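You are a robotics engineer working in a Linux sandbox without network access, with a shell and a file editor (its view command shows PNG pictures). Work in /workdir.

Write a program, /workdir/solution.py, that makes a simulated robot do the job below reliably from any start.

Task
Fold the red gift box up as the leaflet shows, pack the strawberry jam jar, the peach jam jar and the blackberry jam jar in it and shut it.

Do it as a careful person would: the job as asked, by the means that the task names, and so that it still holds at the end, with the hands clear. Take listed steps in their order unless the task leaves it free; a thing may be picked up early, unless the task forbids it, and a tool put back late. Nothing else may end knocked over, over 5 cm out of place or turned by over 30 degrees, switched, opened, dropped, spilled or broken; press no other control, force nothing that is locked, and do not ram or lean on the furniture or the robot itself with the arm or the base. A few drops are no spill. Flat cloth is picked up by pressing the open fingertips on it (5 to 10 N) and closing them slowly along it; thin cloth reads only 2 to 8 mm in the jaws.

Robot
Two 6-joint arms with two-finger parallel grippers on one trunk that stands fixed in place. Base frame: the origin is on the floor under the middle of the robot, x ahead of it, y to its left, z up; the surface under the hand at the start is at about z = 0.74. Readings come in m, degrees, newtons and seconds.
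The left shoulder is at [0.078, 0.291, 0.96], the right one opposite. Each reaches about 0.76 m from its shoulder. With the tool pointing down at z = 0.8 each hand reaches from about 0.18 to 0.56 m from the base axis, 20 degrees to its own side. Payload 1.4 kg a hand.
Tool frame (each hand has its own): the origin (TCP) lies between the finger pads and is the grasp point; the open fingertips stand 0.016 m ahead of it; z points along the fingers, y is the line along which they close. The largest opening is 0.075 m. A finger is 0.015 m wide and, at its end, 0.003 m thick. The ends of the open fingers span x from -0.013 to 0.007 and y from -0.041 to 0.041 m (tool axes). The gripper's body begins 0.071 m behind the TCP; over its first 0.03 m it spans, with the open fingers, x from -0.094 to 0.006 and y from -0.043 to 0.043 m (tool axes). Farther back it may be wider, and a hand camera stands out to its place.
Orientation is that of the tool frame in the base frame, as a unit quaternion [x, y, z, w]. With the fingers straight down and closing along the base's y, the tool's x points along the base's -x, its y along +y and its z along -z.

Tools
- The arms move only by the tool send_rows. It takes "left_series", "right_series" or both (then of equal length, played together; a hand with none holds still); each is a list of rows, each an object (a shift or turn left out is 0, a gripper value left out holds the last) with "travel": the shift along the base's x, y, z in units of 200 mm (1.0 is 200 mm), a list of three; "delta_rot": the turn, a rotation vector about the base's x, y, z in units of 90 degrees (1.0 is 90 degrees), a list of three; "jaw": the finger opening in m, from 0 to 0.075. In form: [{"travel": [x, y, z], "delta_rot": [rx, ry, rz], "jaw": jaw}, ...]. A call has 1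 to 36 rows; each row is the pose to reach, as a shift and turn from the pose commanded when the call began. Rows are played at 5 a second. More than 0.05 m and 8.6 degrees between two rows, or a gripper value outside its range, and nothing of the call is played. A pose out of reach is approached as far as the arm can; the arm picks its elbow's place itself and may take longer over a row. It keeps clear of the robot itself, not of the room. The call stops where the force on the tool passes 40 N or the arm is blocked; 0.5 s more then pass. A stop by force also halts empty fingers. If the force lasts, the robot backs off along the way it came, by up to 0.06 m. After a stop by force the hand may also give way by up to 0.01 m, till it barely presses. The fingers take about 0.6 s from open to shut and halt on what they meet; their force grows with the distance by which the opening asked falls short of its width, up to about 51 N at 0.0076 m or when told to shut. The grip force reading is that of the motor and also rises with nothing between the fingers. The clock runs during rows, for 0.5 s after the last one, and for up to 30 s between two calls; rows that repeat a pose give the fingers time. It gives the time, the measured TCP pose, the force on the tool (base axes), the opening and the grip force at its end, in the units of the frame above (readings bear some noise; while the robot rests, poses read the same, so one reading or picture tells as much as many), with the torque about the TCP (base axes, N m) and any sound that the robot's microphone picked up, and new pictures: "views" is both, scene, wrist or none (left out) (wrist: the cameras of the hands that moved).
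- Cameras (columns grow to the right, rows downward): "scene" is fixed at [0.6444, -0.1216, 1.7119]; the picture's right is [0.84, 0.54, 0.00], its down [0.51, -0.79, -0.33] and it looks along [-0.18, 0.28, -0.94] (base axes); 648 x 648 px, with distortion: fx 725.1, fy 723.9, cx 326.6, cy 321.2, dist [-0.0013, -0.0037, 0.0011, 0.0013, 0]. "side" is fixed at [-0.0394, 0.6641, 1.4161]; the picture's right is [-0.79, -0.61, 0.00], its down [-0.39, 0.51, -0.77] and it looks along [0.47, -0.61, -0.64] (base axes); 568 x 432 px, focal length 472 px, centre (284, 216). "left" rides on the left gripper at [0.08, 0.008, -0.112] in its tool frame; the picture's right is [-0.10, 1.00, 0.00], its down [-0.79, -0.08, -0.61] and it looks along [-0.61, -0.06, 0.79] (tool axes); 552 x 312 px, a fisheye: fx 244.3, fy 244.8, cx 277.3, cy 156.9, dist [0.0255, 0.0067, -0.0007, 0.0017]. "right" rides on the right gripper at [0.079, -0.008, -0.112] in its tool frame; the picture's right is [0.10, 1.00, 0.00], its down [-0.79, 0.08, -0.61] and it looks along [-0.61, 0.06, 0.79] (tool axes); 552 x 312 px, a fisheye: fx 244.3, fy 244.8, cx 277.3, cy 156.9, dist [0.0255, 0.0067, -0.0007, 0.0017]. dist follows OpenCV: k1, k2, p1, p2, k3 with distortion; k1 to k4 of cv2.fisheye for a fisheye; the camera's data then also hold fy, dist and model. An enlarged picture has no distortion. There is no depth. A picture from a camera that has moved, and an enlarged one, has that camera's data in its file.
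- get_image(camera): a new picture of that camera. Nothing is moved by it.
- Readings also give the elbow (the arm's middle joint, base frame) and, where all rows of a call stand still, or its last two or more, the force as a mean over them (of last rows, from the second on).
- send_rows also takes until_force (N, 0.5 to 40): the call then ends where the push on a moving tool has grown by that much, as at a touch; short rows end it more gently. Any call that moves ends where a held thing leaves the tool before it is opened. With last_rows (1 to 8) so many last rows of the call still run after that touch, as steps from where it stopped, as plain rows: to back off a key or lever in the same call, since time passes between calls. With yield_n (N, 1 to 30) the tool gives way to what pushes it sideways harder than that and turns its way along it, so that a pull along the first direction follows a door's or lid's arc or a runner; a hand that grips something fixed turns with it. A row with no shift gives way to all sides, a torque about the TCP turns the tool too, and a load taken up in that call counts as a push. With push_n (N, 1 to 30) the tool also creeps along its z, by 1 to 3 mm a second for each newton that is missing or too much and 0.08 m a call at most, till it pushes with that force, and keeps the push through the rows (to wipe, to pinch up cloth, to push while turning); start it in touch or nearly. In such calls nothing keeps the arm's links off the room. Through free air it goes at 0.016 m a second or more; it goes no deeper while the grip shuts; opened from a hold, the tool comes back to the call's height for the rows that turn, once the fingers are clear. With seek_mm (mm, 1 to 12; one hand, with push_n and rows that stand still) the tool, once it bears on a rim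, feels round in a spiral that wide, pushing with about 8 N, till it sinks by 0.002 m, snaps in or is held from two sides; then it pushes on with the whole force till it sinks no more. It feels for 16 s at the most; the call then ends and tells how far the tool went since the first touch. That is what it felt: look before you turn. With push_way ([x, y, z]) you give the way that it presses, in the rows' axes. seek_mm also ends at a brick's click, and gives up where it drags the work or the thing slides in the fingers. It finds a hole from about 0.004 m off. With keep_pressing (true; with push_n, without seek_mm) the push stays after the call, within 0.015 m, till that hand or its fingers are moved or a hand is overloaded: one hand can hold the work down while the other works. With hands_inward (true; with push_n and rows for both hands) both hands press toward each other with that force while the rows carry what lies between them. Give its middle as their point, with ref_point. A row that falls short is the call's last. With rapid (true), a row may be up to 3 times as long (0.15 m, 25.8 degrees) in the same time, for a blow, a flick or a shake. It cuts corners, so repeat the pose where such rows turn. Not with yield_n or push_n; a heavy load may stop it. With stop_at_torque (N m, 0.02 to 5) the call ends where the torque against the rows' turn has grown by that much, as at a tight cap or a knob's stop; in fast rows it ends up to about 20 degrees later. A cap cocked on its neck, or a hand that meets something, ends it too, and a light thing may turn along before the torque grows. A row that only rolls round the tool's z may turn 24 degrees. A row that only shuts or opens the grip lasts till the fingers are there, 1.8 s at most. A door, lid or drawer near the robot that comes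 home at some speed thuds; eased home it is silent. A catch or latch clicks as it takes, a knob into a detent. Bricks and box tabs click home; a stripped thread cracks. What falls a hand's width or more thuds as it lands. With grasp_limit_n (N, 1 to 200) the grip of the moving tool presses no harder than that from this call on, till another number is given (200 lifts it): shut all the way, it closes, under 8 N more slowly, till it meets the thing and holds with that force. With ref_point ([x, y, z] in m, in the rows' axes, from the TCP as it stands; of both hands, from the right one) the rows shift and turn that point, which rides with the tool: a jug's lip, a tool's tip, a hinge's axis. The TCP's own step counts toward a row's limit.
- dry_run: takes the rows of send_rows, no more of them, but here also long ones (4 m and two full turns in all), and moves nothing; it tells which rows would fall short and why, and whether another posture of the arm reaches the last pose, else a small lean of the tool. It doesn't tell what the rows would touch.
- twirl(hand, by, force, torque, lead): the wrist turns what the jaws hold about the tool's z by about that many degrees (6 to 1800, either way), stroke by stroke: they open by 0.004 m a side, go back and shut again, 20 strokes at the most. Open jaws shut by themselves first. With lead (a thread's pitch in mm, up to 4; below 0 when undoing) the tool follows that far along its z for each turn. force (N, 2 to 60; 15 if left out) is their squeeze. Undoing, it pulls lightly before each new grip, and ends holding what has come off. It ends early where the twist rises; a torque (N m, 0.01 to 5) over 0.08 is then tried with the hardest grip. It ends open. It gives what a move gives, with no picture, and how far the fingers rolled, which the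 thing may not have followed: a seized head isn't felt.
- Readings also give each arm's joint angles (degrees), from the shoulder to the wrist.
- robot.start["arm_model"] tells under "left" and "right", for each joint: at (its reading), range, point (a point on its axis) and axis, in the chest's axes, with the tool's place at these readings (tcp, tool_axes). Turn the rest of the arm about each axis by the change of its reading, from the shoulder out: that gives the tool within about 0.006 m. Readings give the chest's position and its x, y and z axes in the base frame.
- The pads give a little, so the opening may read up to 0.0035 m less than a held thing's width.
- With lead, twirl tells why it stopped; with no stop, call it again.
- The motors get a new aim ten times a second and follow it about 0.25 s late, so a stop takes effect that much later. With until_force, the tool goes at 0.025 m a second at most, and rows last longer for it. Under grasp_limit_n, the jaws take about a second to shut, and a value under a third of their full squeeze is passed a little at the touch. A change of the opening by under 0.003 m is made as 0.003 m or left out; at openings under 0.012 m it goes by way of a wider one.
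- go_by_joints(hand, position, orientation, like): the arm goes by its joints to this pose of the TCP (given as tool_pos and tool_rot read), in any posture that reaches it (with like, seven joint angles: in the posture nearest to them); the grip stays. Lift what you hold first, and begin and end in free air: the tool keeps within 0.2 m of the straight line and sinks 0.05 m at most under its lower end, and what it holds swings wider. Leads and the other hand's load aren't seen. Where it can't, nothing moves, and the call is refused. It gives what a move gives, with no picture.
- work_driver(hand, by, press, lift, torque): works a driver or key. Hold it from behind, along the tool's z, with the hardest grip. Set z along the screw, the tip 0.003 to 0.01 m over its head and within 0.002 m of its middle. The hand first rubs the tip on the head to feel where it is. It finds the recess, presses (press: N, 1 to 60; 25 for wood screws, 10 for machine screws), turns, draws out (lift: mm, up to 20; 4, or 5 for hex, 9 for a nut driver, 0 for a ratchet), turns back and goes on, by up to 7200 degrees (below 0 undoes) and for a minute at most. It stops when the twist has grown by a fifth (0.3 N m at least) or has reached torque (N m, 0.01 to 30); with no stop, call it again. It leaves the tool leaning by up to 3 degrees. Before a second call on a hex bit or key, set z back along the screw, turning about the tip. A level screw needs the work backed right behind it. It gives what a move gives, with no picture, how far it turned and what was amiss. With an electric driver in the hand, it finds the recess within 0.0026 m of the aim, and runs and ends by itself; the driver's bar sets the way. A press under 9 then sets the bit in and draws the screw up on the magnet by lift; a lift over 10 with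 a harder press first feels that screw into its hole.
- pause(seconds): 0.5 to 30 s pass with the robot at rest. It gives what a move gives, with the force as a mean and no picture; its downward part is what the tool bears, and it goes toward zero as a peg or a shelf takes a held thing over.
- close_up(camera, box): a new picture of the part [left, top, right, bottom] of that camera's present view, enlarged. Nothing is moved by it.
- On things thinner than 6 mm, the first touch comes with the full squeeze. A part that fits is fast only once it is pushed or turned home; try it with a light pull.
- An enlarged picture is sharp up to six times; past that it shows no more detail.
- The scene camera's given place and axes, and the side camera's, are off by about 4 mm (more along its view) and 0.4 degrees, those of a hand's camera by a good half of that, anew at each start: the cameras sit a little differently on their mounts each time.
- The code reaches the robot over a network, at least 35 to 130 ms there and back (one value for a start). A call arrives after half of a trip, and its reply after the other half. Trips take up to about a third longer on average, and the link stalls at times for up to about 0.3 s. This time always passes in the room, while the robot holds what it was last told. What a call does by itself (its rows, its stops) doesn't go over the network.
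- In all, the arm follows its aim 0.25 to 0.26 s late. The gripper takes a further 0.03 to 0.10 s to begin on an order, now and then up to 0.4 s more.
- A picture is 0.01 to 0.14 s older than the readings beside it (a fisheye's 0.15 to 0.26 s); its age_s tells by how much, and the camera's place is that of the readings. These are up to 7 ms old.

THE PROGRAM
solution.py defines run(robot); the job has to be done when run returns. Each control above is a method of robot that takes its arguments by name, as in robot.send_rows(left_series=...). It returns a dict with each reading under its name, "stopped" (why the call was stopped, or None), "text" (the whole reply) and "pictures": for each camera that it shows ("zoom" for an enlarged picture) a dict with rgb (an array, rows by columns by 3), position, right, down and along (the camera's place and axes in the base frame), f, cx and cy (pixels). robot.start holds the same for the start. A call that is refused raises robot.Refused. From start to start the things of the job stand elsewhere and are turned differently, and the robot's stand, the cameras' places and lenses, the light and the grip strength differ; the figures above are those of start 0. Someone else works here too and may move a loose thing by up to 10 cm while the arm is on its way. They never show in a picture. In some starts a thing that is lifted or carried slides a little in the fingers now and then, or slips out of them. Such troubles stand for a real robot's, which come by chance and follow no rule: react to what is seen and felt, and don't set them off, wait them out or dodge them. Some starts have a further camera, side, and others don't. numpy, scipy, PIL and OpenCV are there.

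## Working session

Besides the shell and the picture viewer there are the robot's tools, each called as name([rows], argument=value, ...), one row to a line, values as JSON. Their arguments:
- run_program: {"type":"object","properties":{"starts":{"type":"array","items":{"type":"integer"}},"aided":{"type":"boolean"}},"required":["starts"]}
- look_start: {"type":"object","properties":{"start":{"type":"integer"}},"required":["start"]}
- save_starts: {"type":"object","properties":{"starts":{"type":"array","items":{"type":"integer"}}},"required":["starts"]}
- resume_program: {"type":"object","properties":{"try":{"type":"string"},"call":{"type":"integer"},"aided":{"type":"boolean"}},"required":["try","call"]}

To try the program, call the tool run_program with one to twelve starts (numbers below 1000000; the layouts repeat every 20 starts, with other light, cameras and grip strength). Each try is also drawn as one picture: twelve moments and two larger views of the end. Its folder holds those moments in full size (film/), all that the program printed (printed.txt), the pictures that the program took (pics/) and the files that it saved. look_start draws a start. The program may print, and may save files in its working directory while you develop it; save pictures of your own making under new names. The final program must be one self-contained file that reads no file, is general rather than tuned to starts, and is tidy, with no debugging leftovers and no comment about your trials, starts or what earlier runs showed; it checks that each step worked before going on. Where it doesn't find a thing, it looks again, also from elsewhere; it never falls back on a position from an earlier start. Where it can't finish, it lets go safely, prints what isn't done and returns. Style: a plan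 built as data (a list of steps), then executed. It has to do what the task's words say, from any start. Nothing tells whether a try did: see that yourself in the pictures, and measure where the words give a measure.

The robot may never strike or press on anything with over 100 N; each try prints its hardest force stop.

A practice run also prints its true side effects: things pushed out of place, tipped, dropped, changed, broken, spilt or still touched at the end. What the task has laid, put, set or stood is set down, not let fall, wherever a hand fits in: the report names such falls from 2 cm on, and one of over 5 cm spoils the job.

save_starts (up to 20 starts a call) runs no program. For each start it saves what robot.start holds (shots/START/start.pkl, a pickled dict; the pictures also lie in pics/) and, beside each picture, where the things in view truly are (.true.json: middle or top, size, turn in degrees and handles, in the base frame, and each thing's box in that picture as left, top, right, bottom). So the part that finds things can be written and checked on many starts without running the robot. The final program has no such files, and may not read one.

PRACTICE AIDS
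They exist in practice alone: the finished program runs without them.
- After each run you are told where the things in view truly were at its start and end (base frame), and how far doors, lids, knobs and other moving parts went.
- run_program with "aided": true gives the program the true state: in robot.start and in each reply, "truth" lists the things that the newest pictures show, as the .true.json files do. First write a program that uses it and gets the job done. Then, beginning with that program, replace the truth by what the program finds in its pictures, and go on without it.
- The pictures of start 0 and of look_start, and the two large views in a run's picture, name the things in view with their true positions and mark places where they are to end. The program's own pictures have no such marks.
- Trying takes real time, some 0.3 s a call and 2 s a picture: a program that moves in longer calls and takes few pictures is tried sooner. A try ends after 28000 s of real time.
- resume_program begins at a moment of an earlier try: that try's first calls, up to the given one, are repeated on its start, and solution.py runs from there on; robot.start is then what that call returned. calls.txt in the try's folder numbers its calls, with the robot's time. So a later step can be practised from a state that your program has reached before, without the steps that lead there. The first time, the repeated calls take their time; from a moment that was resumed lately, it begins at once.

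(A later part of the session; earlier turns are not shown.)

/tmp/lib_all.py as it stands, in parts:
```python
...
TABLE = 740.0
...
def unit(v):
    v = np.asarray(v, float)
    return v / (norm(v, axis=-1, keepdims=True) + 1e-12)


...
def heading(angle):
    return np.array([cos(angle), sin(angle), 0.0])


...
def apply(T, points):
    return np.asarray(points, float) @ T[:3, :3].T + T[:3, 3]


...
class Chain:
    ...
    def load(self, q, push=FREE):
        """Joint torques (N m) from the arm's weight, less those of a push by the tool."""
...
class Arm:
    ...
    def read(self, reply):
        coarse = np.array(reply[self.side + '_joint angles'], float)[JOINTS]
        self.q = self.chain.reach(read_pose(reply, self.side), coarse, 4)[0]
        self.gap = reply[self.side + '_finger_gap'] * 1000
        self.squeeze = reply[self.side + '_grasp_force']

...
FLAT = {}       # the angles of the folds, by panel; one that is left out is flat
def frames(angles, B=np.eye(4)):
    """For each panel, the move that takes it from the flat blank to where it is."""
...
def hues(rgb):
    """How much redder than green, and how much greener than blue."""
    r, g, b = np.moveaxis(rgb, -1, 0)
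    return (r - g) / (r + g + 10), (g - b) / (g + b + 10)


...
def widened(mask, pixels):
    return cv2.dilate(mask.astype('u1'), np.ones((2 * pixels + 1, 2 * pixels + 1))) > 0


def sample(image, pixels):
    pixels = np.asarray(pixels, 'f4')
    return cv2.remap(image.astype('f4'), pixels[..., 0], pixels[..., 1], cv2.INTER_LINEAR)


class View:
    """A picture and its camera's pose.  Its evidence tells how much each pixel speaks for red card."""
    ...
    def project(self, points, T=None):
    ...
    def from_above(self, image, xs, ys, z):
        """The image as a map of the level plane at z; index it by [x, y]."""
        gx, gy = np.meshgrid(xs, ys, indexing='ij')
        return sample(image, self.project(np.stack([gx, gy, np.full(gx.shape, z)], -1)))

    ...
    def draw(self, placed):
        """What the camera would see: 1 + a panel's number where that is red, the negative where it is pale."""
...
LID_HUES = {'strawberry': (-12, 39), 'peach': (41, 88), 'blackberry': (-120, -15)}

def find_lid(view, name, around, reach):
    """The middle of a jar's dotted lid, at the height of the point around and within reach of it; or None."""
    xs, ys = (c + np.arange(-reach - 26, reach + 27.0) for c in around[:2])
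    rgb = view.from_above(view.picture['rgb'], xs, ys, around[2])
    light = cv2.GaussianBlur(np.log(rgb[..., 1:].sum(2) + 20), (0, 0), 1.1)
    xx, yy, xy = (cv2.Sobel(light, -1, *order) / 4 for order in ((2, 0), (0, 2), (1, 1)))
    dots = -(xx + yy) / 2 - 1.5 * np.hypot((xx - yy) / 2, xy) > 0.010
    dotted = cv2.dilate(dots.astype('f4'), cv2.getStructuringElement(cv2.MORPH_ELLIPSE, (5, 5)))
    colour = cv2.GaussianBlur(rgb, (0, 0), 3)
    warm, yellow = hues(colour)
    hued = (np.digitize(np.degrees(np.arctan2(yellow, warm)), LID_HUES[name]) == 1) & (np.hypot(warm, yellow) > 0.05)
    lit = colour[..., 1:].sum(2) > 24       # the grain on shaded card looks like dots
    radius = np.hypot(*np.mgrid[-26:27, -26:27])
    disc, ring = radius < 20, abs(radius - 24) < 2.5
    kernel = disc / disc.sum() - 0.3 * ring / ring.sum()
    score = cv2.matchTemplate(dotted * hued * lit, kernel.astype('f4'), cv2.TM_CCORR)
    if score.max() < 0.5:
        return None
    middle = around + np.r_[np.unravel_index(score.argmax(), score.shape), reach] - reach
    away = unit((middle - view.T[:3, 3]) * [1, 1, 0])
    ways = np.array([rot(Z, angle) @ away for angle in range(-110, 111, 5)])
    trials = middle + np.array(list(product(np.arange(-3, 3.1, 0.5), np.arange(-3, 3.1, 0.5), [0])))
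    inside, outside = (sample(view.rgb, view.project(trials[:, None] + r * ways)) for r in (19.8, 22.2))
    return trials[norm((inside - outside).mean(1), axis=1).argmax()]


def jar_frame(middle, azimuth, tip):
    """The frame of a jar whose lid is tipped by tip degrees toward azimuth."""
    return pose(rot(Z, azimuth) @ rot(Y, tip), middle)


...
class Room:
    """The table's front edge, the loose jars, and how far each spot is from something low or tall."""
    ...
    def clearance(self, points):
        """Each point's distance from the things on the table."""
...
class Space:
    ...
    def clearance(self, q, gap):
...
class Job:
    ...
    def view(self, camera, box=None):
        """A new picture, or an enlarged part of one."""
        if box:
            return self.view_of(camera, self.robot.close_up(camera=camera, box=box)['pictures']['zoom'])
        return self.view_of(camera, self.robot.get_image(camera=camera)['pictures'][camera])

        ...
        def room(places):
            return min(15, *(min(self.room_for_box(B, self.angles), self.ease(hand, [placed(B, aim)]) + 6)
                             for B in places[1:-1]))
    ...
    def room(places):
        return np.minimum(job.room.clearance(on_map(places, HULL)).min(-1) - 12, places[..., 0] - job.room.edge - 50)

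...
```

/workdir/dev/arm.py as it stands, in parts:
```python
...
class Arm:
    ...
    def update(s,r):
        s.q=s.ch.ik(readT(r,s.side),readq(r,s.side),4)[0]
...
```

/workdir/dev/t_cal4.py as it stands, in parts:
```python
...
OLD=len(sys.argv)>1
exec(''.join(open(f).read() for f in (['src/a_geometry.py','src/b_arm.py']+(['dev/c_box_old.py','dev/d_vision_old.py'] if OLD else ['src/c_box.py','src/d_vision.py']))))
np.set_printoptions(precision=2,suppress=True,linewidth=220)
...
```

```bash
cd /workdir; cat > dev/t_lying_col.py <<'E'
import pickle,glob,sys,numpy as np,cv2
from PIL import Image
exec(open('/tmp/lib_all.py').read())
ims=[]
for f in sorted(glob.glob('runs/105_start*/lying*.pkl')):
    d=pickle.load(open(f,'rb')); c,tilt,yaw=d['raw']
    if tilt==0: continue
    v=View(*d['views'][1]); J=jar_frame(c,yaw+90,tilt)
    out=[]
    for zs in ((10,12,14,16),(-14,-10,-5,0,4)):
        P=np.array([apply(J,20.5*heading(a)+z*Z) for a in range(0,360,6) for z in zs]); N=np.array([J[:3,:3]@heading(a) for a in range(0,360,6) for z in zs])
        k=(N*unit(v.T[:3,3]-P)).sum(1)>0.25
        if k.sum()==0: continue
        col=sample(v.rgb,v.project(P[k])[None])[0]; w,y=hues(col)
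        out.append(f'rgb{np.median(col,0).round()} hue {np.percentile(np.degrees(np.arctan2(y,w)),[20,50,80]).round()} sat {np.percentile(np.hypot(w,y),[20,50,80]).round(2)}')
    print(f[14:17],f[-5],d['name'][:5],tilt,' | '.join(out))
    xs,ys=(k+np.arange(-40,40,0.33) for k in c[:2]); im=v.from_above(v.picture['rgb'],xs,ys,c[2]); w,y=hues(v.from_above(v.rgb,xs,ys,c[2]))
    ims.append(np.vstack([np.clip(im*1.5,0,255),np.dstack([np.clip(np.hypot(w,y)*300,0,255)]*3)]).astype('u1'))
while len(ims)%7: ims.append(ims[0]*0)
Image.fromarray(np.vstack([np.hstack(ims[i:i+7]) for i in range(0,len(ims),7)])).save('/tmp/lying.png')
E
python dev/t_lying_col.py; cat src/f_room.py; sed -n 1,45p src/h_survey.py
```

```text
300 3 peach 90 rgb[141.  90.  30.] hue [54. 60. 64.] sat [0.24 0.48 0.6 ] | rgb[134.  82.  51.] hue [42. 45. 60.] sat [0.09 0.29 0.37]
301 1 black 90 rgb[76. 49. 89.] hue [-54. -51.  68.] sat [0.05 0.24 0.42] | rgb[73. 67. 61.] hue [-0. 55. 68.] sat [0.08 0.09 0.12]
301 2 black 90 rgb[71. 42. 87.] hue [-55. -54. -51.] sat [0.26 0.39 0.43] | rgb[105. 100.  90.] hue [40. 66. 70.] sat [0.06 0.08 0.09]
301 3 black 90 rgb[68. 44. 80.] hue [-55. -53. -21.] sat [0.1  0.37 0.43] | rgb[106. 102.  91.] hue [63. 67. 70.] sat [0.06 0.08 0.09]
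301 4 peach 180 rgb[105.  74.  45.] hue [54. 56. 60.] sat [0.23 0.26 0.41] | rgb[107.  77.  48.] hue [48. 51. 58.] sat [0.21 0.25 0.34]
301 5 peach 180 rgb[104.  73.  42.] hue [55. 57. 60.] sat [0.24 0.28 0.44] | rgb[106.  76.  48.] hue [48. 51. 58.] sat [0.23 0.25 0.32]
302 1 black 90 rgb[80. 50. 96.] hue [-56. -55. -53.] sat [0.29 0.33 0.37] | rgb[102.  96.  84.] hue [30. 74. 82.] sat [0.06 0.08 0.09]
302 2 black 90 rgb[ 85.  58. 105.] hue [-57. -55. -42.] sat [0.1  0.32 0.35] | rgb[109. 103.  93.] hue [ 8. 71. 77.] sat [0.06 0.08 0.1 ]
302 3 straw 90 rgb[147.  51.  41.] hue [10. 13. 16.] sat [0.32 0.48 0.53] | rgb[120.  80.  74.] hue [ 7. 25. 69.] sat [0.08 0.17 0.22]
303 1 peach 90 rgb[126.  74.  20.] hue [61. 65. 67.] sat [0.08 0.54 0.68] | rgb[110.  67.  36.] hue [48. 51. 58.] sat [0.11 0.25 0.44]
303 2 peach 90 rgb[129.  81.  18.] hue [61. 67. 68.] sat [0.15 0.61 0.71] | rgb[114.  65.  37.] hue [47. 49. 63.] sat [0.1  0.36 0.42]
303 3 straw 90 rgb[110.  26.  17.] hue [13. 17. 23.] sat [0.48 0.61 0.65] | rgb[100.  83.  60.] hue [15. 61. 67.] sat [0.1  0.18 0.3 ]
303 4 straw 90 rgb[113.  27.  18.] hue [14. 17. 27.] sat [0.47 0.6  0.63] | rgb[80. 43. 35.] hue [ 9. 21. 66.] sat [0.12 0.28 0.35]
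304 1 black 180 rgb[66. 54. 51.] hue [-33.  20.  51.] sat [0.12 0.14 0.17] | rgb[74. 63. 51.] hue [26. 55. 62.] sat [0.09 0.12 0.15]
304 2 black 180 rgb[65. 54. 47.] hue [-32.  32.  61.] sat [0.11 0.13 0.17] | rgb[84. 73. 60.] hue [15. 59. 63.] sat [0.1  0.11 0.14]
304 3 peach 180 rgb[105.  71.  37.] hue [55. 57. 61.] sat [0.24 0.32 0.49] | rgb[109.  75.  49.] hue [48. 50. 55.] sat [0.22 0.26 0.33]
304 4 peach 180 rgb[103.  69.  42.] hue [54. 57. 61.] sat [0.23 0.3  0.49] | rgb[107.  75.  48.] hue [48. 50. 60.] sat [0.17 0.24 0.31]
304 5 peach 180 rgb[82. 59. 31.] hue [47. 52. 57.] sat [0.21 0.31 0.43] | rgb[76. 55. 39.] hue [36. 40. 47.] sat [0.14 0.2  0.34]
305 1 peach 90 rgb[144.  86.  21.] hue [60. 65. 67.] sat [0.33 0.58 0.69] | rgb[130.  78.  43.] hue [49. 53. 69.] sat [0.11 0.23 0.45]
305 2 black 90 rgb[61. 34. 72.] hue [-51. -51. -49.] sat [0.24 0.39 0.42] | rgb[80. 71. 54.] hue [ 8. 62. 75.] sat [0.1  0.12 0.14]
# ---------------------------------------------------------------- the room

class Room:
    """The table's front edge, the loose jars, and how far each spot is from something low or tall."""
    CELL = 5
    XS, YS = np.arange(100, 860, CELL), np.arange(-700, 800, CELL)
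    LOW, TALL = TABLE + 14, TABLE + 230

    def __init__(self):
        self.edge, self.jars = 0.0, {}
        self.taken = self.low = np.zeros((len(self.XS), len(self.YS)), bool)
        self.measure()

    def survey(self, sights):
        """Map what shows in some view and is bare table in none; the tray is what lies under the jars.

        Each sight is a view and its pixels that tell nothing.
        """
        bare = seen = np.zeros(self.taken.shape, bool)
        for view, hidden in sights:
            buff, (warm, yellow) = is_buff(view.rgb) & ~hidden, hues(view.rgb)
            warm, yellow, green = (c / np.median(c[buff]) for c in (warm + 1, yellow, view.rgb[..., 1]))
            plain = buff & (abs(warm - 1) < 0.085) & (yellow > 0.62) & (green > 0.5)
            bare, seen = (old | (view.from_above(image, self.XS, self.YS, TABLE) > 0.5)
                          for old, image in ((bare, plain), (seen, ~hidden)))
        ahead = abs(self.YS - 50) < 400
        share = bare[:, ahead].sum(1) / (seen[:, ahead].sum(1) + 5)
        self.edge = self.XS[np.argmax(share > 0.6)]
        over_table = (self.XS[:, None] > self.edge + 10) & (bare.sum(0) > 2)
        taken = cv2.morphologyEx((seen & ~bare & over_table).astype('u1'), cv2.MORPH_CLOSE, np.ones((5, 5)))
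        cells = np.stack(np.meshgrid(self.XS, self.YS, indexing='ij'), -1)
        from_jars = np.min([norm(cells - jar[:2], axis=2) for jar in self.jars.values()], axis=0)
        self.taken = (cv2.morphologyEx(taken, cv2.MORPH_OPEN, np.ones((4, 4))) > 0) | (from_jars < 52)
        self.low = from_jars < 115
        self.measure()

    def measure(self):
        self.spaces = [np.minimum(cv2.distanceTransform((~(self.taken & kind)).astype('u1'), cv2.DIST_L2, 5), 99)
                       * self.CELL for kind in (self.low, ~self.low)]

    def clearance(self, points):
        """Each point's distance from the things on the table."""
        i, j = (np.clip(np.round((points[..., k] - axis[0]) / self.CELL), 0, len(axis) - 1).astype(int)
                for k, axis in enumerate((self.XS, self.YS)))
        things = [(space[i, j], top) for space, top in zip(self.spaces, (self.LOW, self.TALL))]
        things += [(norm(points[..., :2] - top[:2], axis=-1) - JAR_WIDTH / 2, top[2]) for top in self.jars.values()]
        return np.min([np.hypot(np.maximum(beside, 0), np.maximum(points[..., 2] - top, 0))
                       for beside, top in things], axis=0)


class Space:
    """What one arm has to keep clear of."""

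    def __init__(self, job, hand):
        self.job, self.arm, other = job, job.arms[hand], job.arms[OTHER[hand]]
        box = np.zeros((1, 3)) if job.B is None else surface(job.angles, job.B)
        self.obstacles = list(zip(map(cKDTree, (*other.body(other.q, other.gap), box)), (18, 18 + LINK_RADIUS, CARD / 2)))

    def from_other_arm(self, q, gap):
        return min(tree.query(points)[0].min() - radius - thickness
                   for points, radius in zip(self.arm.body(q, gap), (0, LINK_RADIUS))
                   for tree, thickness in self.obstacles[:2])

    def clearance(self, q, gap):
        hand, links = self.arm.body(q, gap)
        found = [hand[:, 2].min() - TABLE, self.arm.chain.from_trunk(q, gap) + 8]
        for points, radius in ((hand, 0), (links, LINK_RADIUS)):
            found.append(self.job.room.clearance(points).min() - radius)
            for tree, thickness in self.obstacles:
                near = tree.query(points, distance_upper_bound=radius + thickness + 30)[0].min()
                found.append(near - radius - thickness)
        return min(found)

    def route(self, start, goal, gap):
        """Postures that lead from start to goal, with straight joint moves between them."""
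        chain, stops = self.arm.chain, [start, goal]
        for q in (start, goal):
            T = chain.tool(q)
            level = (T[:3, 3] - chain.points[0]) * [1, 1, 0]
            upright = pose(lean(X, 0, -level), T[:3, 3])
            home, inward = np.array([330, chain.points[0, 1] * 1.25, 1000]) - T[:3, 3], 0.3 * Z - unit(level)
            for back, move, straighten in ((45, 0 * Z, 0), (0, 50 * Z, 0), (50, 60 * Z, 0), (110, 20 * Z, 0),
                                           (0, 130 * Z, 0.3), (40, 170 * Z, 0.6), (0, home, 0), (0, home, 1),
                                           (0, 80 * inward, 0), (0, 150 * inward, 0.5)):
                stops.append(chain.posture(shift(move) @ blend(T, upright, straighten) @ shift(0, 0, -back)))
        for t, up in product((0.3, 0.7), (0, 70)):
            stops.append(chain.posture(shift(0, 0, up) @ blend(chain.tool(start), chain.tool(goal), t)))
        stops = np.array(stops[:2] + [q for q in stops[2:] if chain.margin(q) > 3])
        at_ends = np.array([self.clearance(q, gap) for q in (start, goal)]) - 2
        weight = np.array([8, 8, 6, 4, 4, 1.5])     # about how many mm the hand goes for a degree of each joint

        def is_free(a, b, slack):
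            way = np.linspace(a, b, int(norm((b - a) * weight) / 18) + 2)
            needed = np.minimum(14, (at_ends + 0.12 * cdist(way * weight, stops[:2] * weight)).min(1)) - slack
            return all(self.clearance(way[k], gap) > needed[k] for k in np.argsort(np.arange(len(way)) % 4))
        for slack in (0, 4, 9, 13):
            costs, free = cdist(stops, stops, 'chebyshev') + 10, set()
            while (before := dijkstra(costs, indices=0, return_predecessors=True)[1])[1] >= 0:
                path = [1]
                while path[0]:
                    path.insert(0, before[path[0]])
                for leg in zip(path, path[1:]):
                    if leg not in free and not is_free(*stops[list(leg)], slack):
                        costs[leg] = np.inf
                        break
                    free.add(leg)
                else:
                    return stops[path[1:]]
        raise Cramped(f'no free way for the {self.arm.side} arm')


# ---------------------------------------------------------------- getting ready

def survey(job):
    """Clear the view, find the blank and the jars, and map the table."""
    first = job.view('scene')
    sights = [(first, job.arms_in(first))]
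    job.rig.swing({hand: [arm.chain.posture(parking(hand).T)] for hand, arm in job.arms.items()}, OPEN)
    job.B, job.scene_fix = None, np.eye(4)
    job.look()
    zoom = job.close_up(surface(FLAT, job.B))
    T, agreeing = locate_camera(zoom, job.B, (12, 6, 3, 3), [4, 4, 8, 0.4, 0.4, 0.4])
    expect(agreeing > 80, 'the blank does not have the shape in the leaflet')
    job.scene_fix = T @ inv(zoom.T)
    for name in LID_HUES:
        job.look_for_jar(name)
    job.stands = dict(job.room.jars)
    view = job.view('scene')
    sights.append((view, job.arms_in(view)))
    blank = widened(view.draw(frames(FLAT, job.B)) != 0, 3)
    job.room.survey([(view, widened(arms, 24) | blank) for view, arms in sights])
    for hand in HANDS:
        job.park(hand)


def viewpoints(job, hand, count):
    """Postures, as unlike each other as may be, from which a hand's camera sees most of the blank."""
    arm, space, lens = job.arms[hand], Space(job, hand), View(job.robot.start['pictures'][hand])
    card = surface(FLAT, job.B)[::20]
    middle = (card.mean(0) + [380, 230 if hand == 'left' else 50, TABLE]) / 2
    found = []
    for u in np.random.default_rng(0).uniform(-1, 1, (300, 6)):
        aim = at(middle + u[:3] * [90, 90, 22] + 98 * Z, lean(heading(180 * u[3]), 55 * abs(u[4]),
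                                                            heading(180 + 100 * u[5])), jaw=OPEN)
        pixels = lens.project(card, aim.T @ arm.mount) / lens.size
        in_sight = (abs(pixels - [0.5, 0.33]) < [0.43, 0.31]).all(1).mean() > 0.5
        if in_sight and job.ease(hand, [aim]) > 12 and space.clearance(arm.posture(aim.T), OPEN) > 28:
            found.append(arm.posture(aim.T))
    expect(len(found) >= count, f'the {hand} camera cannot be brought over the blank')
    scaled = np.array(found) * [2, 2, 2, 1, 1, 0.6]
    chosen = [norm(scaled - scaled.mean(0), axis=1).argmin()]
    while len(chosen) < count:
        chosen.append(cdist(scaled, scaled[chosen]).min(1).argmax())
    tour = [arm.q]
    while chosen:
        chosen.sort(key=lambda k: abs(found[k] - tour[-1]).max())
```

View /tmp/lying.png

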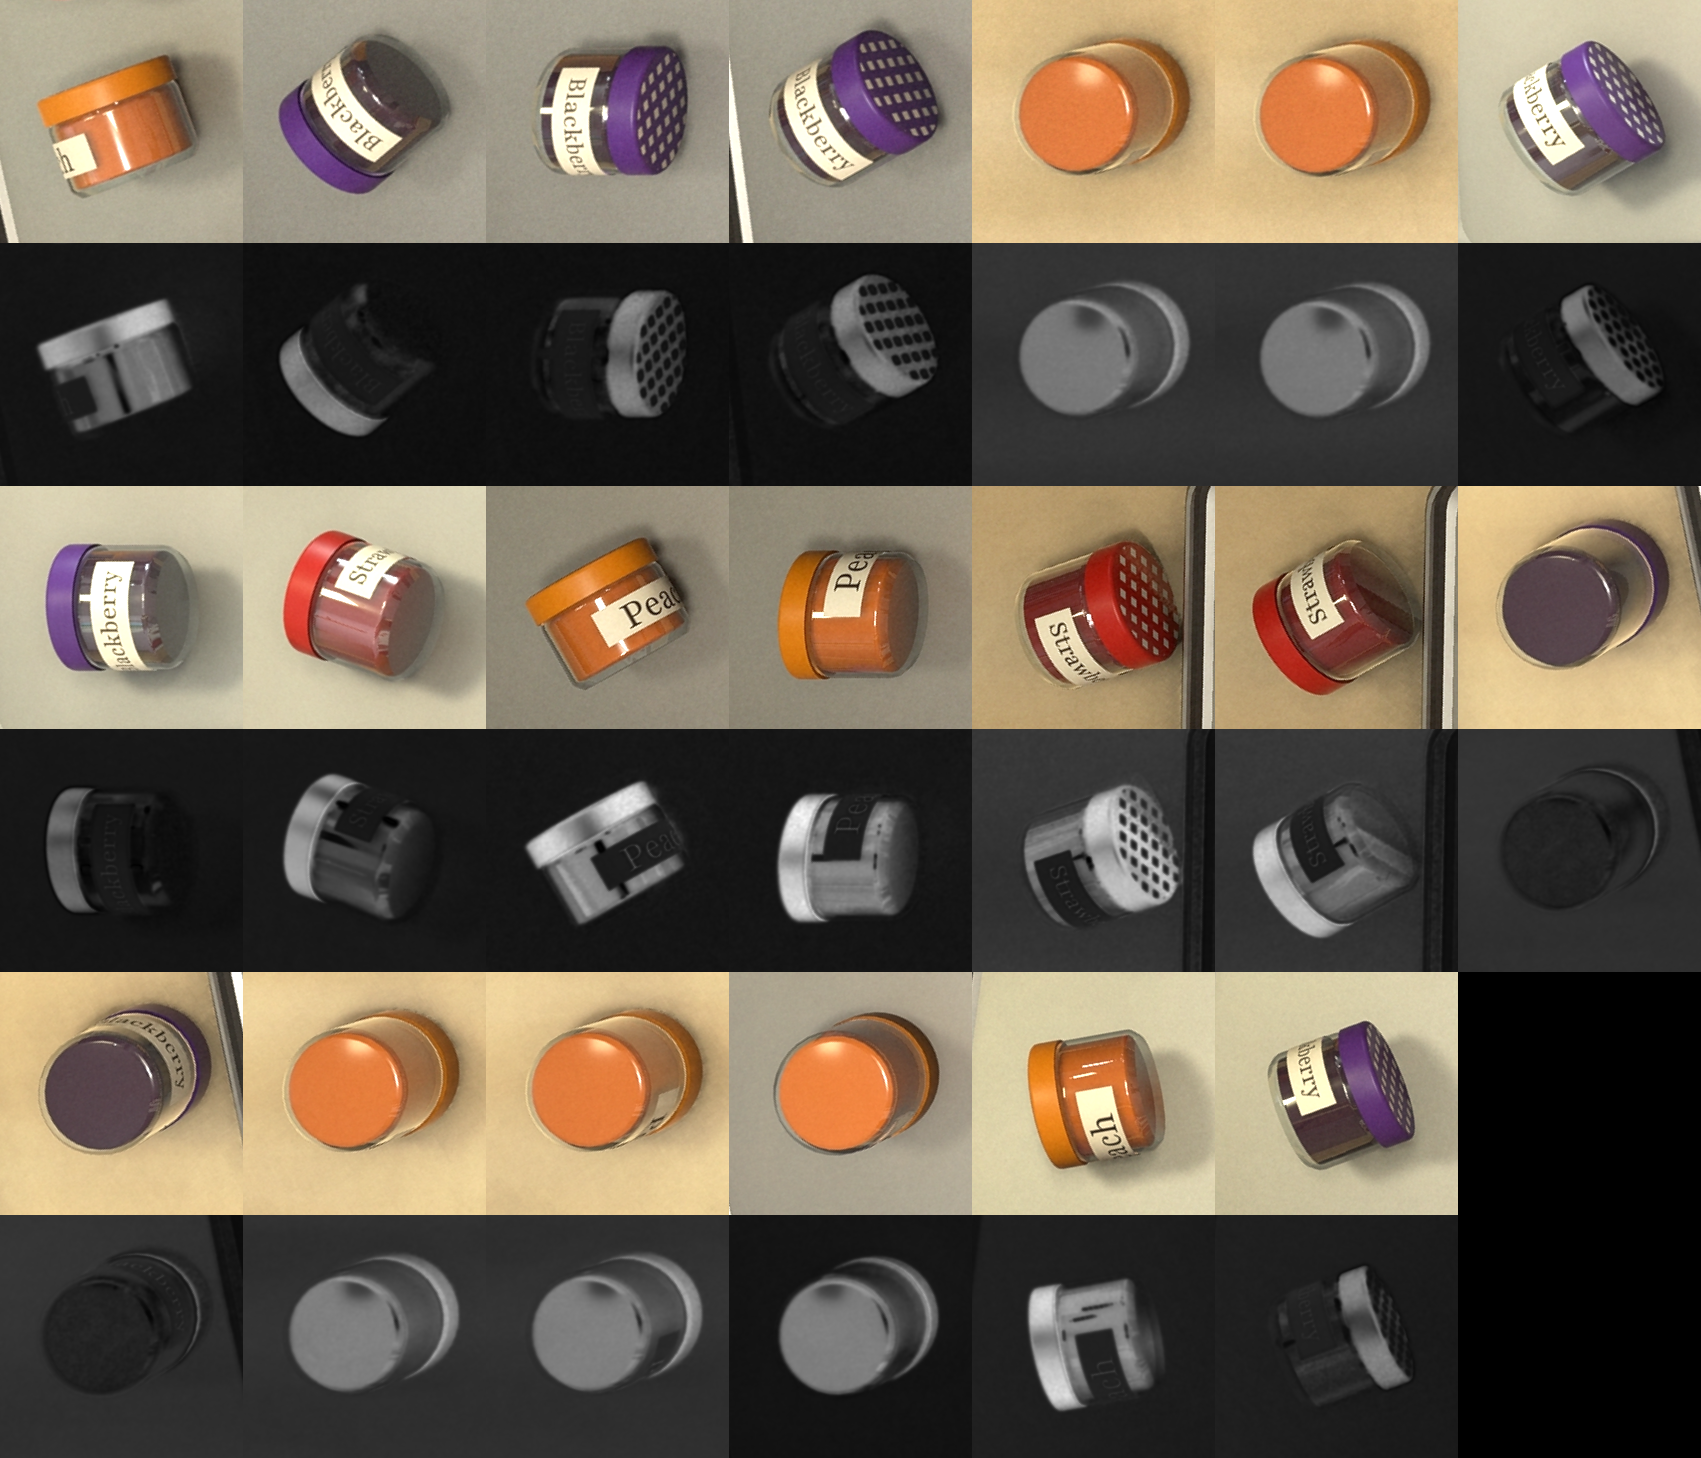

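```bash
cd /workdir; python - <<'E'
import re
p='src/d_vision.py'; s=open(p).read()
old=s[s.index("def find_lid(view, name, around, reach):"):s.index("    xs, ys = (c + np.arange(-reach - 26")]
s=s.replace(old,'''def strength_of(name, rgb):
    """How strong each pixel's colour is, where that is the colour of this jar."""
    warm, yellow = hues(rgb)
    return np.hypot(warm, yellow) * (np.digitize(np.degrees(np.arctan2(yellow, warm)), LID_HUES[name]) == 1)


'''+old)
old=s[s.index("    warm, yellow = hues(colour)\n"):s.index("    lit = colour[..., 1:]")]
s=s.replace(old,"    hued = strength_of(name, colour) > 0.05\n")
s=s.rstrip('\n')+'''


def jar_pattern(J, eye):
    """How strong the colours of a jar at J look from eye, as a map of the level plane through its middle."""
    lid, glass, bottom, dots = (21, (9, 17.5), 1), (19, (-16, 9), 0.25), (17.5, (-15,), 0.45), (19, (17.5,), 0.6)
    middle, pattern = J[:3, 3], np.zeros((71, 71), 'f4')
    for radius, heights, strength in (glass, lid, dots) if (eye - middle) @ J[:3, 2] > 0 else (lid, glass, bottom):
        rays = apply(J, [radius * heading(angle) + z * Z for angle in range(0, 360, 15) for z in heights]) - eye
        cells = (eye - middle + rays * (middle - eye)[2] / rays[:, 2:])[:, 1::-1] + 35
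        cv2.fillConvexPoly(pattern, cv2.convexHull((cells * 8).astype('i4')), strength, shift=3)
    return cv2.GaussianBlur(pattern, (0, 0), 1)


def find_fallen_jar(view, name, around, reach, may_be, turns):
    """The frame of a jar that lies on its side or stands on its lid, and how well it matches.

    It is within reach of the point around, where may_be says so; so many turns of it are tried.
    """
    xs, ys = (c + np.arange(-reach - 35, reach + 36.0) for c in around[:2])
    strength = np.maximum(strength_of(name, view.from_above(view.rgb, xs, ys, around[2])) - 0.1, 0).astype('f4')
    middles = np.stack(np.meshgrid(xs[35:-35], ys[35:-35], around[2], indexing='ij'), -1).reshape(-1, 3)
    allowed, found = may_be(middles), []
    for azimuth, tip in [(0, 180), *product(np.arange(turns) * 360 / turns, [90])]:
        pattern = jar_pattern(jar_frame(around, azimuth, tip), view.T[:3, 3])
        match = cv2.matchTemplate(strength, pattern, cv2.TM_CCOEFF_NORMED).ravel() * allowed
        found.append((jar_frame(middles[match.argmax()], azimuth, tip), match.max()))
    return max(found, key=lambda frame_and_match: frame_and_match[1])


'''
open(p,'w').write(s)
E
cat src/[a-y]_*.py > /tmp/lib_all.py
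cat > dev/t_lying.py <<'E'
import pickle,glob,sys,numpy as np,cv2,time
exec(open('/tmp/lib_all.py').read())
for f in sorted(glob.glob('runs/105_start*/lying*.pkl')):
    d=pickle.load(open(f,'rb')); c,tilt,yaw=d['raw']
    W,V=(View(*v) for v in d['views']); room=Room(); room.__dict__.update(d['room'])
    hidden=widened(W.draw(frames(FLAT,d['B']))!=0,12)|d['arms']
    def may_be(P): return (room.clearance(P)>3)&(P[:,0]>room.edge)&(sample(hidden,W.project(P).reshape(int(len(P)**.5),-1,2)).ravel()<.5)
    t=time.time()
    J,m=find_fallen_jar(W,d['name'],np.array([420,0,TABLE+21.]),450,may_be,12)
    J0,m0=find_fallen_jar(W,d['name'],np.array([420,0,TABLE+21.]),450,lambda P:may_be(P)&(norm(P-c,axis=1)>45),12)
    J2,m2=find_fallen_jar(V,d['name'],J[:3,3],20,may_be,72) if norm(J[:3,3]-c)<30 else (J,0)
    print(f[14:17],f[-5],d['name'][:5],tilt,'rough',(J[:3,3]-c).round(),round(m,2),'false',J0[:2,3],round(m0,2),'fine',(J2[:3,3]-c).round(),round(m2,2),'tip',np.degrees(np.arccos(J2[2,2])).round(),'daz',((np.degrees(np.arctan2(J2[1,2],J2[0,2]))-yaw-90+180)%360-180).round(),round(time.time()-t,1))
E
python dev/t_lying.py
```

```text
300 1 black 0 rough [ 7. -8.  4.] 0.74 false [ 525. -275.] 0.05 fine [ 10. -12.   4.] 0.65 tip 90.0 daz -63.0 1.2
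300 2 black 0 rough [59. 32.  3.] 1.0 false [ 567. -201.] 1.0 fine [59. 32.  3.] 0 tip 90.0 daz -78.0 0.9
300 3 peach 90 rough [67. 23. -4.] 1.0 false [ 485. -126.] 1.0 fine [67. 23. -4.] 0 tip 180.0 daz 160.0 1.0
301 1 black 90 rough [-3. -0. -4.] 0.72 false [445. -93.] 0.37 fine [-3. -0. -4.] 0.79 tip 90.0 daz 5.0 1.1
301 2 black 90 rough [-2. -2. -4.] 0.79 false [381. -39.] 0.12 fine [-3. -1. -4.] 0.81 tip 90.0 daz -1.0 1.2
301 3 black 90 rough [-2. -3. -4.] 0.79 false [469. -21.] 0.7 fine [-2. -1. -4.] 0.81 tip 90.0 daz 0.0 1.1
301 4 peach 180 rough [ 11. 138.   4.] 1.0 false [367. -55.] 1.0 fine [ 11. 138.   4.] 0 tip 90.0 daz 79.0 1.0
301 5 peach 180 rough [  9. 121.   4.] 1.0 false [369. -69.] 1.0 fine [  9. 121.   4.] 0 tip 90.0 daz 79.0 0.9
302 1 black 90 rough [51. 34. -3.] 1.0 false [ 632. -148.] 1.0 fine [51. 34. -3.] 0 tip 180.0 daz -120.0 1.0
302 2 black 90 rough [ 2. -3. -4.] 0.75 false [ 547. -210.] 0.22 fine [-1.  0. -4.] 0.79 tip 90.0 daz 0.0 1.0
302 3 straw 90 rough [ 69. -22.  -4.] 1.0 false [ 504. -209.] 1.0 fine [ 69. -22.  -4.] 0 tip 180.0 daz 110.0 0.9
303 1 peach 90 rough [ 4.  1. -3.] 0.89 false [ 450. -450.] 0.67 fine [ 3.  1. -3.] 0.84 tip 90.0 daz 0.0 1.2
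303 2 peach 90 rough [ 4. -0. -3.] 0.83 false [ 450. -446.] 0.65 fine [ 3.  2. -3.] 0.8 tip 90.0 daz 0.0 1.2
303 3 straw 90 rough [107. 272.   1.] 1.0 false [432. -26.] 1.0 fine [107. 272.   1.] 0 tip 180.0 daz -109.0 1.0
303 4 straw 90 rough [-31. 745.   1.] 1.0 false [291. 448.] 1.0 fine [-31. 745.   1.] 0 tip 180.0 daz 60.0 0.9
304 1 black 180 rough [13. -3.  4.] 0.58 false [ 530. -125.] 0.05 fine [ 13. -15.   4.] 0.57 tip 90.0 daz -143.0 1.0
304 2 black 180 rough [ 9. -3.  4.] 0.62 false [ -30. -450.] 0.0 fine [ 11. -17.   4.] 0.54 tip 90.0 daz 11.0 1.0
304 3 peach 180 rough [-42. 128.   4.] 1.0 false [400. -81.] 1.0 fine [-42. 128.   4.] 0 tip 90.0 daz 28.0 1.1
304 4 peach 180 rough [-16. 133.   4.] 1.0 false [431. -79.] 1.0 fine [-16. 133.   4.] 0 tip 90.0 daz 47.0 1.0
304 5 peach 180 rough [  5. -14.   0.] 0.8 false [ 458. -403.] 0.67 fine [  4. -16.   0.] 0.79 tip 90.0 daz 122.0 1.0
305 1 peach 90 rough [ 2.  2. -4.] 0.82 false [832. 418.] 0.69 fine [ 1.  2. -4.] 0.81 tip 90.0 daz -0.0 1.2
305 2 black 90 rough [223.  41.  -4.] 1.0 false [ 674. -109.] 1.0 fine [223.  41.  -4.] 0 tip 180.0 daz -110.0 1.0
```

```bash
cd /workdir; python - <<'E'
p='src/d_vision.py'; s=open(p).read()
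s=s[:s.index("def jar_pattern(J, eye):")]+'''def jar_pattern(J, eye):
    """How strong the colours of a jar at J look from eye, as a map of the level plane through its middle."""
    middle, pattern = J[:3, 3], np.zeros((71, 71), 'f4')
    facing = unit(eye - middle) @ J[:3, 2]
    lid, dots = (21, (9, 17.5), 1), (19, (17.5,), 0.6)
    glass, bottom = (20, (-16, 9), 0.25 * (1 - facing ** 2)), (18, (-15,), 0.2 + 0.6 * facing ** 2)
    for radius, heights, strength in (glass, lid, dots) if facing > 0 else (lid, glass, bottom):
        rays = apply(J, [radius * heading(angle) + z * Z for angle in range(0, 360, 15) for z in heights]) - eye
        cells = (eye - middle + rays * (middle - eye)[2] / rays[:, 2:])[:, 1::-1] + 35
        cv2.fillConvexPoly(pattern, cv2.convexHull((cells * 8).astype('i4')), strength, shift=3)
    return (pattern - pattern.mean()) / pattern.std() / pattern.size


def find_fallen_jar(view, name, around, reach, turns, may_be):
    """The frame of a jar that lies on its side or stands on its lid, and how well it matches.

    It is looked for in so many turns, within reach of the point around, where may_be says so.
    """
    xs, ys = (c + np.arange(-reach - 35, reach + 36.0) for c in around[:2])
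    strength = np.maximum(strength_of(name, view.from_above(view.rgb, xs, ys, around[2])) - 0.08, 0).astype('f4')
    spread = np.sqrt(cv2.blur(strength ** 2, (71, 71)) - cv2.blur(strength, (71, 71)) ** 2 + 2e-4)
    middles = np.stack(np.meshgrid(xs[35:-35], ys[35:-35], around[2], indexing='ij'), -1)[:, :, 0]
    weight, found = may_be(middles) / spread[35:-35, 35:-35], []
    for azimuth, tip in [(0, 180), *product(np.arange(turns) * 360 / turns, [90])]:
        pattern = jar_pattern(jar_frame(around, azimuth, tip), view.T[:3, 3])
        match = cv2.matchTemplate(strength, pattern, cv2.TM_CCORR) * weight
        found.append((jar_frame(middles.reshape(-1, 3)[match.argmax()], azimuth, tip), match.max()))
    return max(found, key=lambda frame_and_match: frame_and_match[1])


'''
open(p,'w').write(s)
E
cat src/[a-y]_*.py > /tmp/lib_all.py
cat > dev/t_lying.py <<'E'
import pickle,glob,sys,numpy as np,cv2,time
exec(open('/tmp/lib_all.py').read())
for f in sorted(glob.glob('runs/105_start*/lying*.pkl')):
    d=pickle.load(open(f,'rb')); c,tilt,yaw=d['raw']
    W,V=(View(*v) for v in d['views']); room=Room(); room.__dict__.update(d['room'])
    hidden=widened(W.draw(frames(FLAT,d['B']))!=0,12)|d['arms']
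    def may_be(P): return (room.clearance(P)>3)&(P[...,0]>room.edge)&(sample(hidden,W.project(P))<.5)
    t=time.time()
    J,m=find_fallen_jar(W,d['name'],np.array([420,0,TABLE+23.]),450,12,may_be)
    J0,m0=find_fallen_jar(W,d['name'],np.array([420,0,TABLE+23.]),450,12,lambda P:may_be(P)&(norm(P-c,axis=-1)>45))
    J2,m2=find_fallen_jar(V,d['name'],J[:3,3],25,72,may_be) if norm(J[:3,3]-c)<30 else (J,0)
    print(f[14:17],f[-5],d['name'][:5],tilt,'rough',(J[:3,3]-c).round(),round(m,2),'false',J0[:2,3],round(m0,2),'fine',(J2[:3,3]-c).round(),round(m2,2),'tip',np.degrees(np.arccos(J2[2,2])).round(),'daz',((np.degrees(np.arctan2(J2[1,2],J2[0,2]))-yaw-90+180)%360-180).round(),round(time.time()-t,1))
E
python dev/t_lying.py
```

```text
300 1 black 0 rough [1. 3. 6.] 0.69 false [ 522. -276.] 0.02 fine [  8. -12.   6.] 0.61 tip 90.0 daz -68.0 0.9
300 2 black 0 rough [1. 2. 5.] 0.71 false [ 528. -273.] 0.01 fine [  7. -15.   5.] 0.61 tip 90.0 daz -88.0 0.9
300 3 peach 90 rough [ 4.  1. -2.] 0.75 false [ 525. -328.] 0.38 fine [ 2. -0. -2.] 0.83 tip 90.0 daz 0.0 0.9
301 1 black 90 rough [-3.  1. -2.] 0.71 false [432. -99.] 0.2 fine [-4.  1. -2.] 0.83 tip 90.0 daz 0.0 0.9
301 2 black 90 rough [-3. -1. -2.] 0.76 false [381. -39.] 0.15 fine [-4. -0. -2.] 0.79 tip 90.0 daz -1.0 0.9
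301 3 black 90 rough [-2. -2. -2.] 0.76 false [378. -63.] 0.1 fine [-1.  1. -2.] 0.8 tip 90.0 daz 5.0 0.9
301 4 peach 180 rough [-5.  5.  6.] 0.79 false [180. 359.] 0.53 fine [-5.  4.  6.] 0.8 tip 180.0 daz 19.0 0.8
301 5 peach 180 rough [-4.  4.  6.] 0.79 false [180. 291.] 0.54 fine [-5.  4.  6.] 0.81 tip 180.0 daz 19.0 0.9
302 1 black 90 rough [ 0. -5. -1.] 0.8 false [ 596. -140.] 0.05 fine [ 0.  0. -1.] 0.78 tip 90.0 daz 0.0 0.9
302 2 black 90 rough [ 2. -2. -2.] 0.72 false [ 555. -217.] 0.18 fine [ 0.  1. -2.] 0.81 tip 90.0 daz 0.0 0.9
302 3 straw 90 rough [ 0. -2. -2.] 0.79 false [752.  70.] 0.51 fine [ 0.  1. -2.] 0.84 tip 90.0 daz 0.0 0.8
303 1 peach 90 rough [ 4.  1. -1.] 0.85 false [805. 415.] 0.52 fine [ 3.  2. -1.] 0.82 tip 90.0 daz 0.0 1.0
303 2 peach 90 rough [ 3.  1. -1.] 0.8 false [805. 415.] 0.52 fine [ 2.  3. -1.] 0.81 tip 90.0 daz 0.0 0.9
303 3 straw 90 rough [7. 1. 3.] 0.82 false [752.  67.] 0.4 fine [4. 1. 3.] 0.8 tip 90.0 daz 1.0 0.9
303 4 straw 90 rough [3. 1. 3.] 0.79 false [752.  67.] 0.39 fine [2. 4. 3.] 0.82 tip 90.0 daz 0.0 1.0
304 1 black 180 rough [13. -1.  6.] 0.32 false [ 527. -117.] 0.01 fine [-4.  2.  6.] 0.53 tip 180.0 daz 57.0 0.8
304 2 black 180 rough [ -8. -15.   6.] 0.33 false [528. -51.] 0.0 fine [-5.  2.  6.] 0.51 tip 180.0 daz -144.0 0.9
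304 3 peach 180 rough [-4.  5.  6.] 0.81 false [648. 307.] 0.4 fine [-5.  4.  6.] 0.82 tip 180.0 daz 28.0 0.7
304 4 peach 180 rough [-5.  5.  6.] 0.82 false [647. 308.] 0.41 fine [-5.  4.  6.] 0.83 tip 180.0 daz -13.0 0.7
304 5 peach 180 rough [-3.  1.  2.] 0.8 false [648. 307.] 0.41 fine [-3.  1.  2.] 0.84 tip 180.0 daz 7.0 0.7
305 1 peach 90 rough [ 2.  2. -2.] 0.78 false [186. 229.] 0.49 fine [ 1.  3. -2.] 0.81 tip 90.0 daz -0.0 0.7
305 2 black 90 rough [ 6. -0. -2.] 0.75 false [ 482. -117.] 0.02 fine [-10.  25.  -2.] 0.77 tip 90.0 daz -180.0 0.8
```

```bash
cd /workdir; python - <<'E'
p='src/d_vision.py'; s=open(p).read()
old=s[s.index("    strength = np.maximum(strength_of(name, view.from_above"):s.index("    spread = np.sqrt(cv2.blur")]
s=s.replace(old,'''    rgb = view.from_above(view.rgb, xs, ys, around[2])
    light = np.log(rgb.sum(2) + 20)
    lettered = np.minimum(cv2.blur(abs(light - cv2.blur(light, (7, 7))), (7, 7)), 0.08)
    strength = (np.maximum(strength_of(name, rgb) - 0.08, 0) + KK * lettered).astype('f4')
''')
open(p,'w').write(s)
E
for k in 0.5 1 ; do echo K $k; cat src/[a-y]_*.py | sed "s/KK/$k/" > /tmp/lib_all.py; python dev/t_lying.py; done
```

```text
K 0.5
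300 1 black 0 rough [1. 3. 6.] 0.7 false [ 549. -176.] 0.44 fine [  8. -12.   6.] 0.65 tip 90.0 daz -68.0 1.0
300 2 black 0 rough [1. 2. 5.] 0.71 false [ 549. -176.] 0.45 fine [ 10. -10.   5.] 0.65 tip 90.0 daz -63.0 0.9
300 3 peach 90 rough [ 4.  1. -2.] 0.76 false [237. 353.] 0.41 fine [ 2. -0. -2.] 0.84 tip 90.0 daz 0.0 1.0
301 1 black 90 rough [-4.  1. -2.] 0.76 false [ 472. -115.] 0.46 fine [-4.  1. -2.] 0.87 tip 90.0 daz 0.0 1.0
301 2 black 90 rough [-3. -2. -2.] 0.8 false [ 472. -115.] 0.46 fine [-4. -0. -2.] 0.85 tip 90.0 daz -1.0 0.9
301 3 black 90 rough [-2. -2. -2.] 0.79 false [ 473. -114.] 0.44 fine [-1.  1. -2.] 0.85 tip 90.0 daz 5.0 0.9
301 4 peach 180 rough [-5.  5.  6.] 0.8 false [180. 291.] 0.61 fine [-5.  4.  6.] 0.81 tip 180.0 daz 19.0 0.8
301 5 peach 180 rough [-4.  4.  6.] 0.8 false [180. 290.] 0.63 fine [-5.  4.  6.] 0.82 tip 180.0 daz 19.0 0.9
302 1 black 90 rough [ 0. -5. -1.] 0.84 false [ 604. -240.] 0.43 fine [-1. -1. -1.] 0.85 tip 90.0 daz 0.0 0.9
302 2 black 90 rough [ 1. -2. -2.] 0.8 false [ 603. -241.] 0.43 fine [ 0.  1. -2.] 0.87 tip 90.0 daz 0.0 1.0
302 3 straw 90 rough [ 0. -2. -2.] 0.81 false [752.  69.] 0.51 fine [ 0.  1. -2.] 0.85 tip 90.0 daz 0.0 0.8
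303 1 peach 90 rough [ 4.  1. -1.] 0.86 false [236.  93.] 0.54 fine [ 3.  2. -1.] 0.82 tip 90.0 daz 0.0 1.0
303 2 peach 90 rough [ 3.  1. -1.] 0.81 false [233.  24.] 0.58 fine [ 2.  3. -1.] 0.82 tip 90.0 daz 0.0 0.9
303 3 straw 90 rough [7. 1. 3.] 0.82 false [ 389. -275.] 0.44 fine [4. 1. 3.] 0.81 tip 90.0 daz 1.0 1.0
303 4 straw 90 rough [3. 1. 3.] 0.8 false [ 392. -275.] 0.45 fine [2. 4. 3.] 0.82 tip 90.0 daz 0.0 0.9
304 1 black 180 rough [33. 56.  6.] 0.44 false [ 575. -112.] 0.44 fine [33. 56.  6.] 0 tip 90.0 daz -153.0 0.8
304 2 black 180 rough [-199.   -4.    6.] 0.43 false [ 347. -168.] 0.43 fine [-199.   -4.    6.] 0 tip 90.0 daz -54.0 0.9
304 3 peach 180 rough [-5.  5.  6.] 0.82 false [239. 322.] 0.46 fine [-5.  4.  6.] 0.83 tip 180.0 daz 28.0 0.9
304 4 peach 180 rough [-5.  5.  6.] 0.82 false [238.  69.] 0.47 fine [-5.  4.  6.] 0.84 tip 180.0 daz -13.0 0.9
304 5 peach 180 rough [-3.  1.  2.] 0.81 false [239. 322.] 0.46 fine [-3.  1.  2.] 0.84 tip 180.0 daz 7.0 0.9
305 1 peach 90 rough [ 2.  2. -2.] 0.78 false [186. 228.] 0.52 fine [ 1.  3. -2.] 0.82 tip 90.0 daz -0.0 0.9
305 2 black 90 rough [ 4. -1. -2.] 0.8 false [ 256. -183.] 0.43 fine [ 1.  1. -2.] 0.83 tip 90.0 daz 0.0 0.9
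K 1
300 1 black 0 rough [ 6. -6.  6.] 0.71 false [ 549. -176.] 0.6 fine [  9. -12.   6.] 0.68 tip 90.0 daz -68.0 1.0
300 2 black 0 rough [1. 2. 5.] 0.71 false [ 549. -176.] 0.6 fine [ 10. -10.   5.] 0.67 tip 90.0 daz -63.0 1.0
300 3 peach 90 rough [ 4.  1. -2.] 0.77 false [241.  22.] 0.49 fine [ 2. -0. -2.] 0.84 tip 90.0 daz 0.0 0.9
301 1 black 90 rough [-3.  2. -2.] 0.78 false [ 472. -115.] 0.61 fine [-4.  1. -2.] 0.89 tip 90.0 daz 0.0 1.0
301 2 black 90 rough [-3. -2. -2.] 0.83 false [ 473. -114.] 0.61 fine [-4. -0. -2.] 0.87 tip 90.0 daz -1.0 0.9
301 3 black 90 rough [-2. -2. -2.] 0.81 false [ 473. -114.] 0.58 fine [-1.  1. -2.] 0.87 tip 90.0 daz 5.0 0.9
301 4 peach 180 rough [-5.  5.  6.] 0.8 false [180. 290.] 0.65 fine [-5.  4.  6.] 0.8 tip 180.0 daz 19.0 0.9
301 5 peach 180 rough [-5.  4.  6.] 0.8 false [180. 290.] 0.67 fine [-5.  4.  6.] 0.81 tip 180.0 daz 19.0 0.9
302 1 black 90 rough [ 0. -5. -1.] 0.85 false [ 365. -161.] 0.58 fine [-1. -1. -1.] 0.88 tip 90.0 daz 0.0 1.0
302 2 black 90 rough [ 1. -2. -2.] 0.82 false [ 603. -241.] 0.58 fine [ 0.  1. -2.] 0.88 tip 90.0 daz 0.0 1.0
302 3 straw 90 rough [ 0. -2. -2.] 0.82 false [ 580. -175.] 0.6 fine [ 0.  1. -2.] 0.85 tip 90.0 daz 0.0 0.9
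303 1 peach 90 rough [ 4.  2. -1.] 0.86 false [236.  93.] 0.58 fine [ 3.  2. -1.] 0.83 tip 90.0 daz 0.0 1.1
303 2 peach 90 rough [ 3.  1. -1.] 0.81 false [234.  24.] 0.61 fine [ 2.  3. -1.] 0.82 tip 90.0 daz 0.0 1.0
303 3 straw 90 rough [7. 1. 3.] 0.81 false [ 541. -184.] 0.58 fine [4. 1. 3.] 0.82 tip 90.0 daz 1.0 1.2
303 4 straw 90 rough [3. 1. 3.] 0.8 false [ 541. -185.] 0.57 fine [2. 4. 3.] 0.82 tip 90.0 daz 0.0 1.0
304 1 black 180 rough [130. 220.   6.] 0.57 false [672.  52.] 0.57 fine [130. 220.   6.] 0 tip 90.0 daz 117.0 0.8
304 2 black 180 rough [126. 216.   6.] 0.57 false [672.  52.] 0.57 fine [126. 216.   6.] 0 tip 90.0 daz -84.0 0.8
304 3 peach 180 rough [-5.  5.  6.] 0.82 false [239.  71.] 0.55 fine [-5.  4.  6.] 0.83 tip 180.0 daz 28.0 1.0
304 4 peach 180 rough [-5.  5.  6.] 0.83 false [239.  70.] 0.56 fine [-5.  4.  6.] 0.83 tip 180.0 daz -13.0 0.9
304 5 peach 180 rough [-3.  2.  2.] 0.81 false [239.  72.] 0.56 fine [-3.  1.  2.] 0.84 tip 180.0 daz 7.0 0.9
305 1 peach 90 rough [ 2.  2. -2.] 0.78 false [202. 162.] 0.52 fine [ 1.  3. -2.] 0.82 tip 90.0 daz -0.0 1.0
305 2 black 90 rough [ 3. -1. -2.] 0.82 false [ 256. -183.] 0.57 fine [ 1.  1. -2.] 0.86 tip 90.0 daz 0.0 0.9
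```

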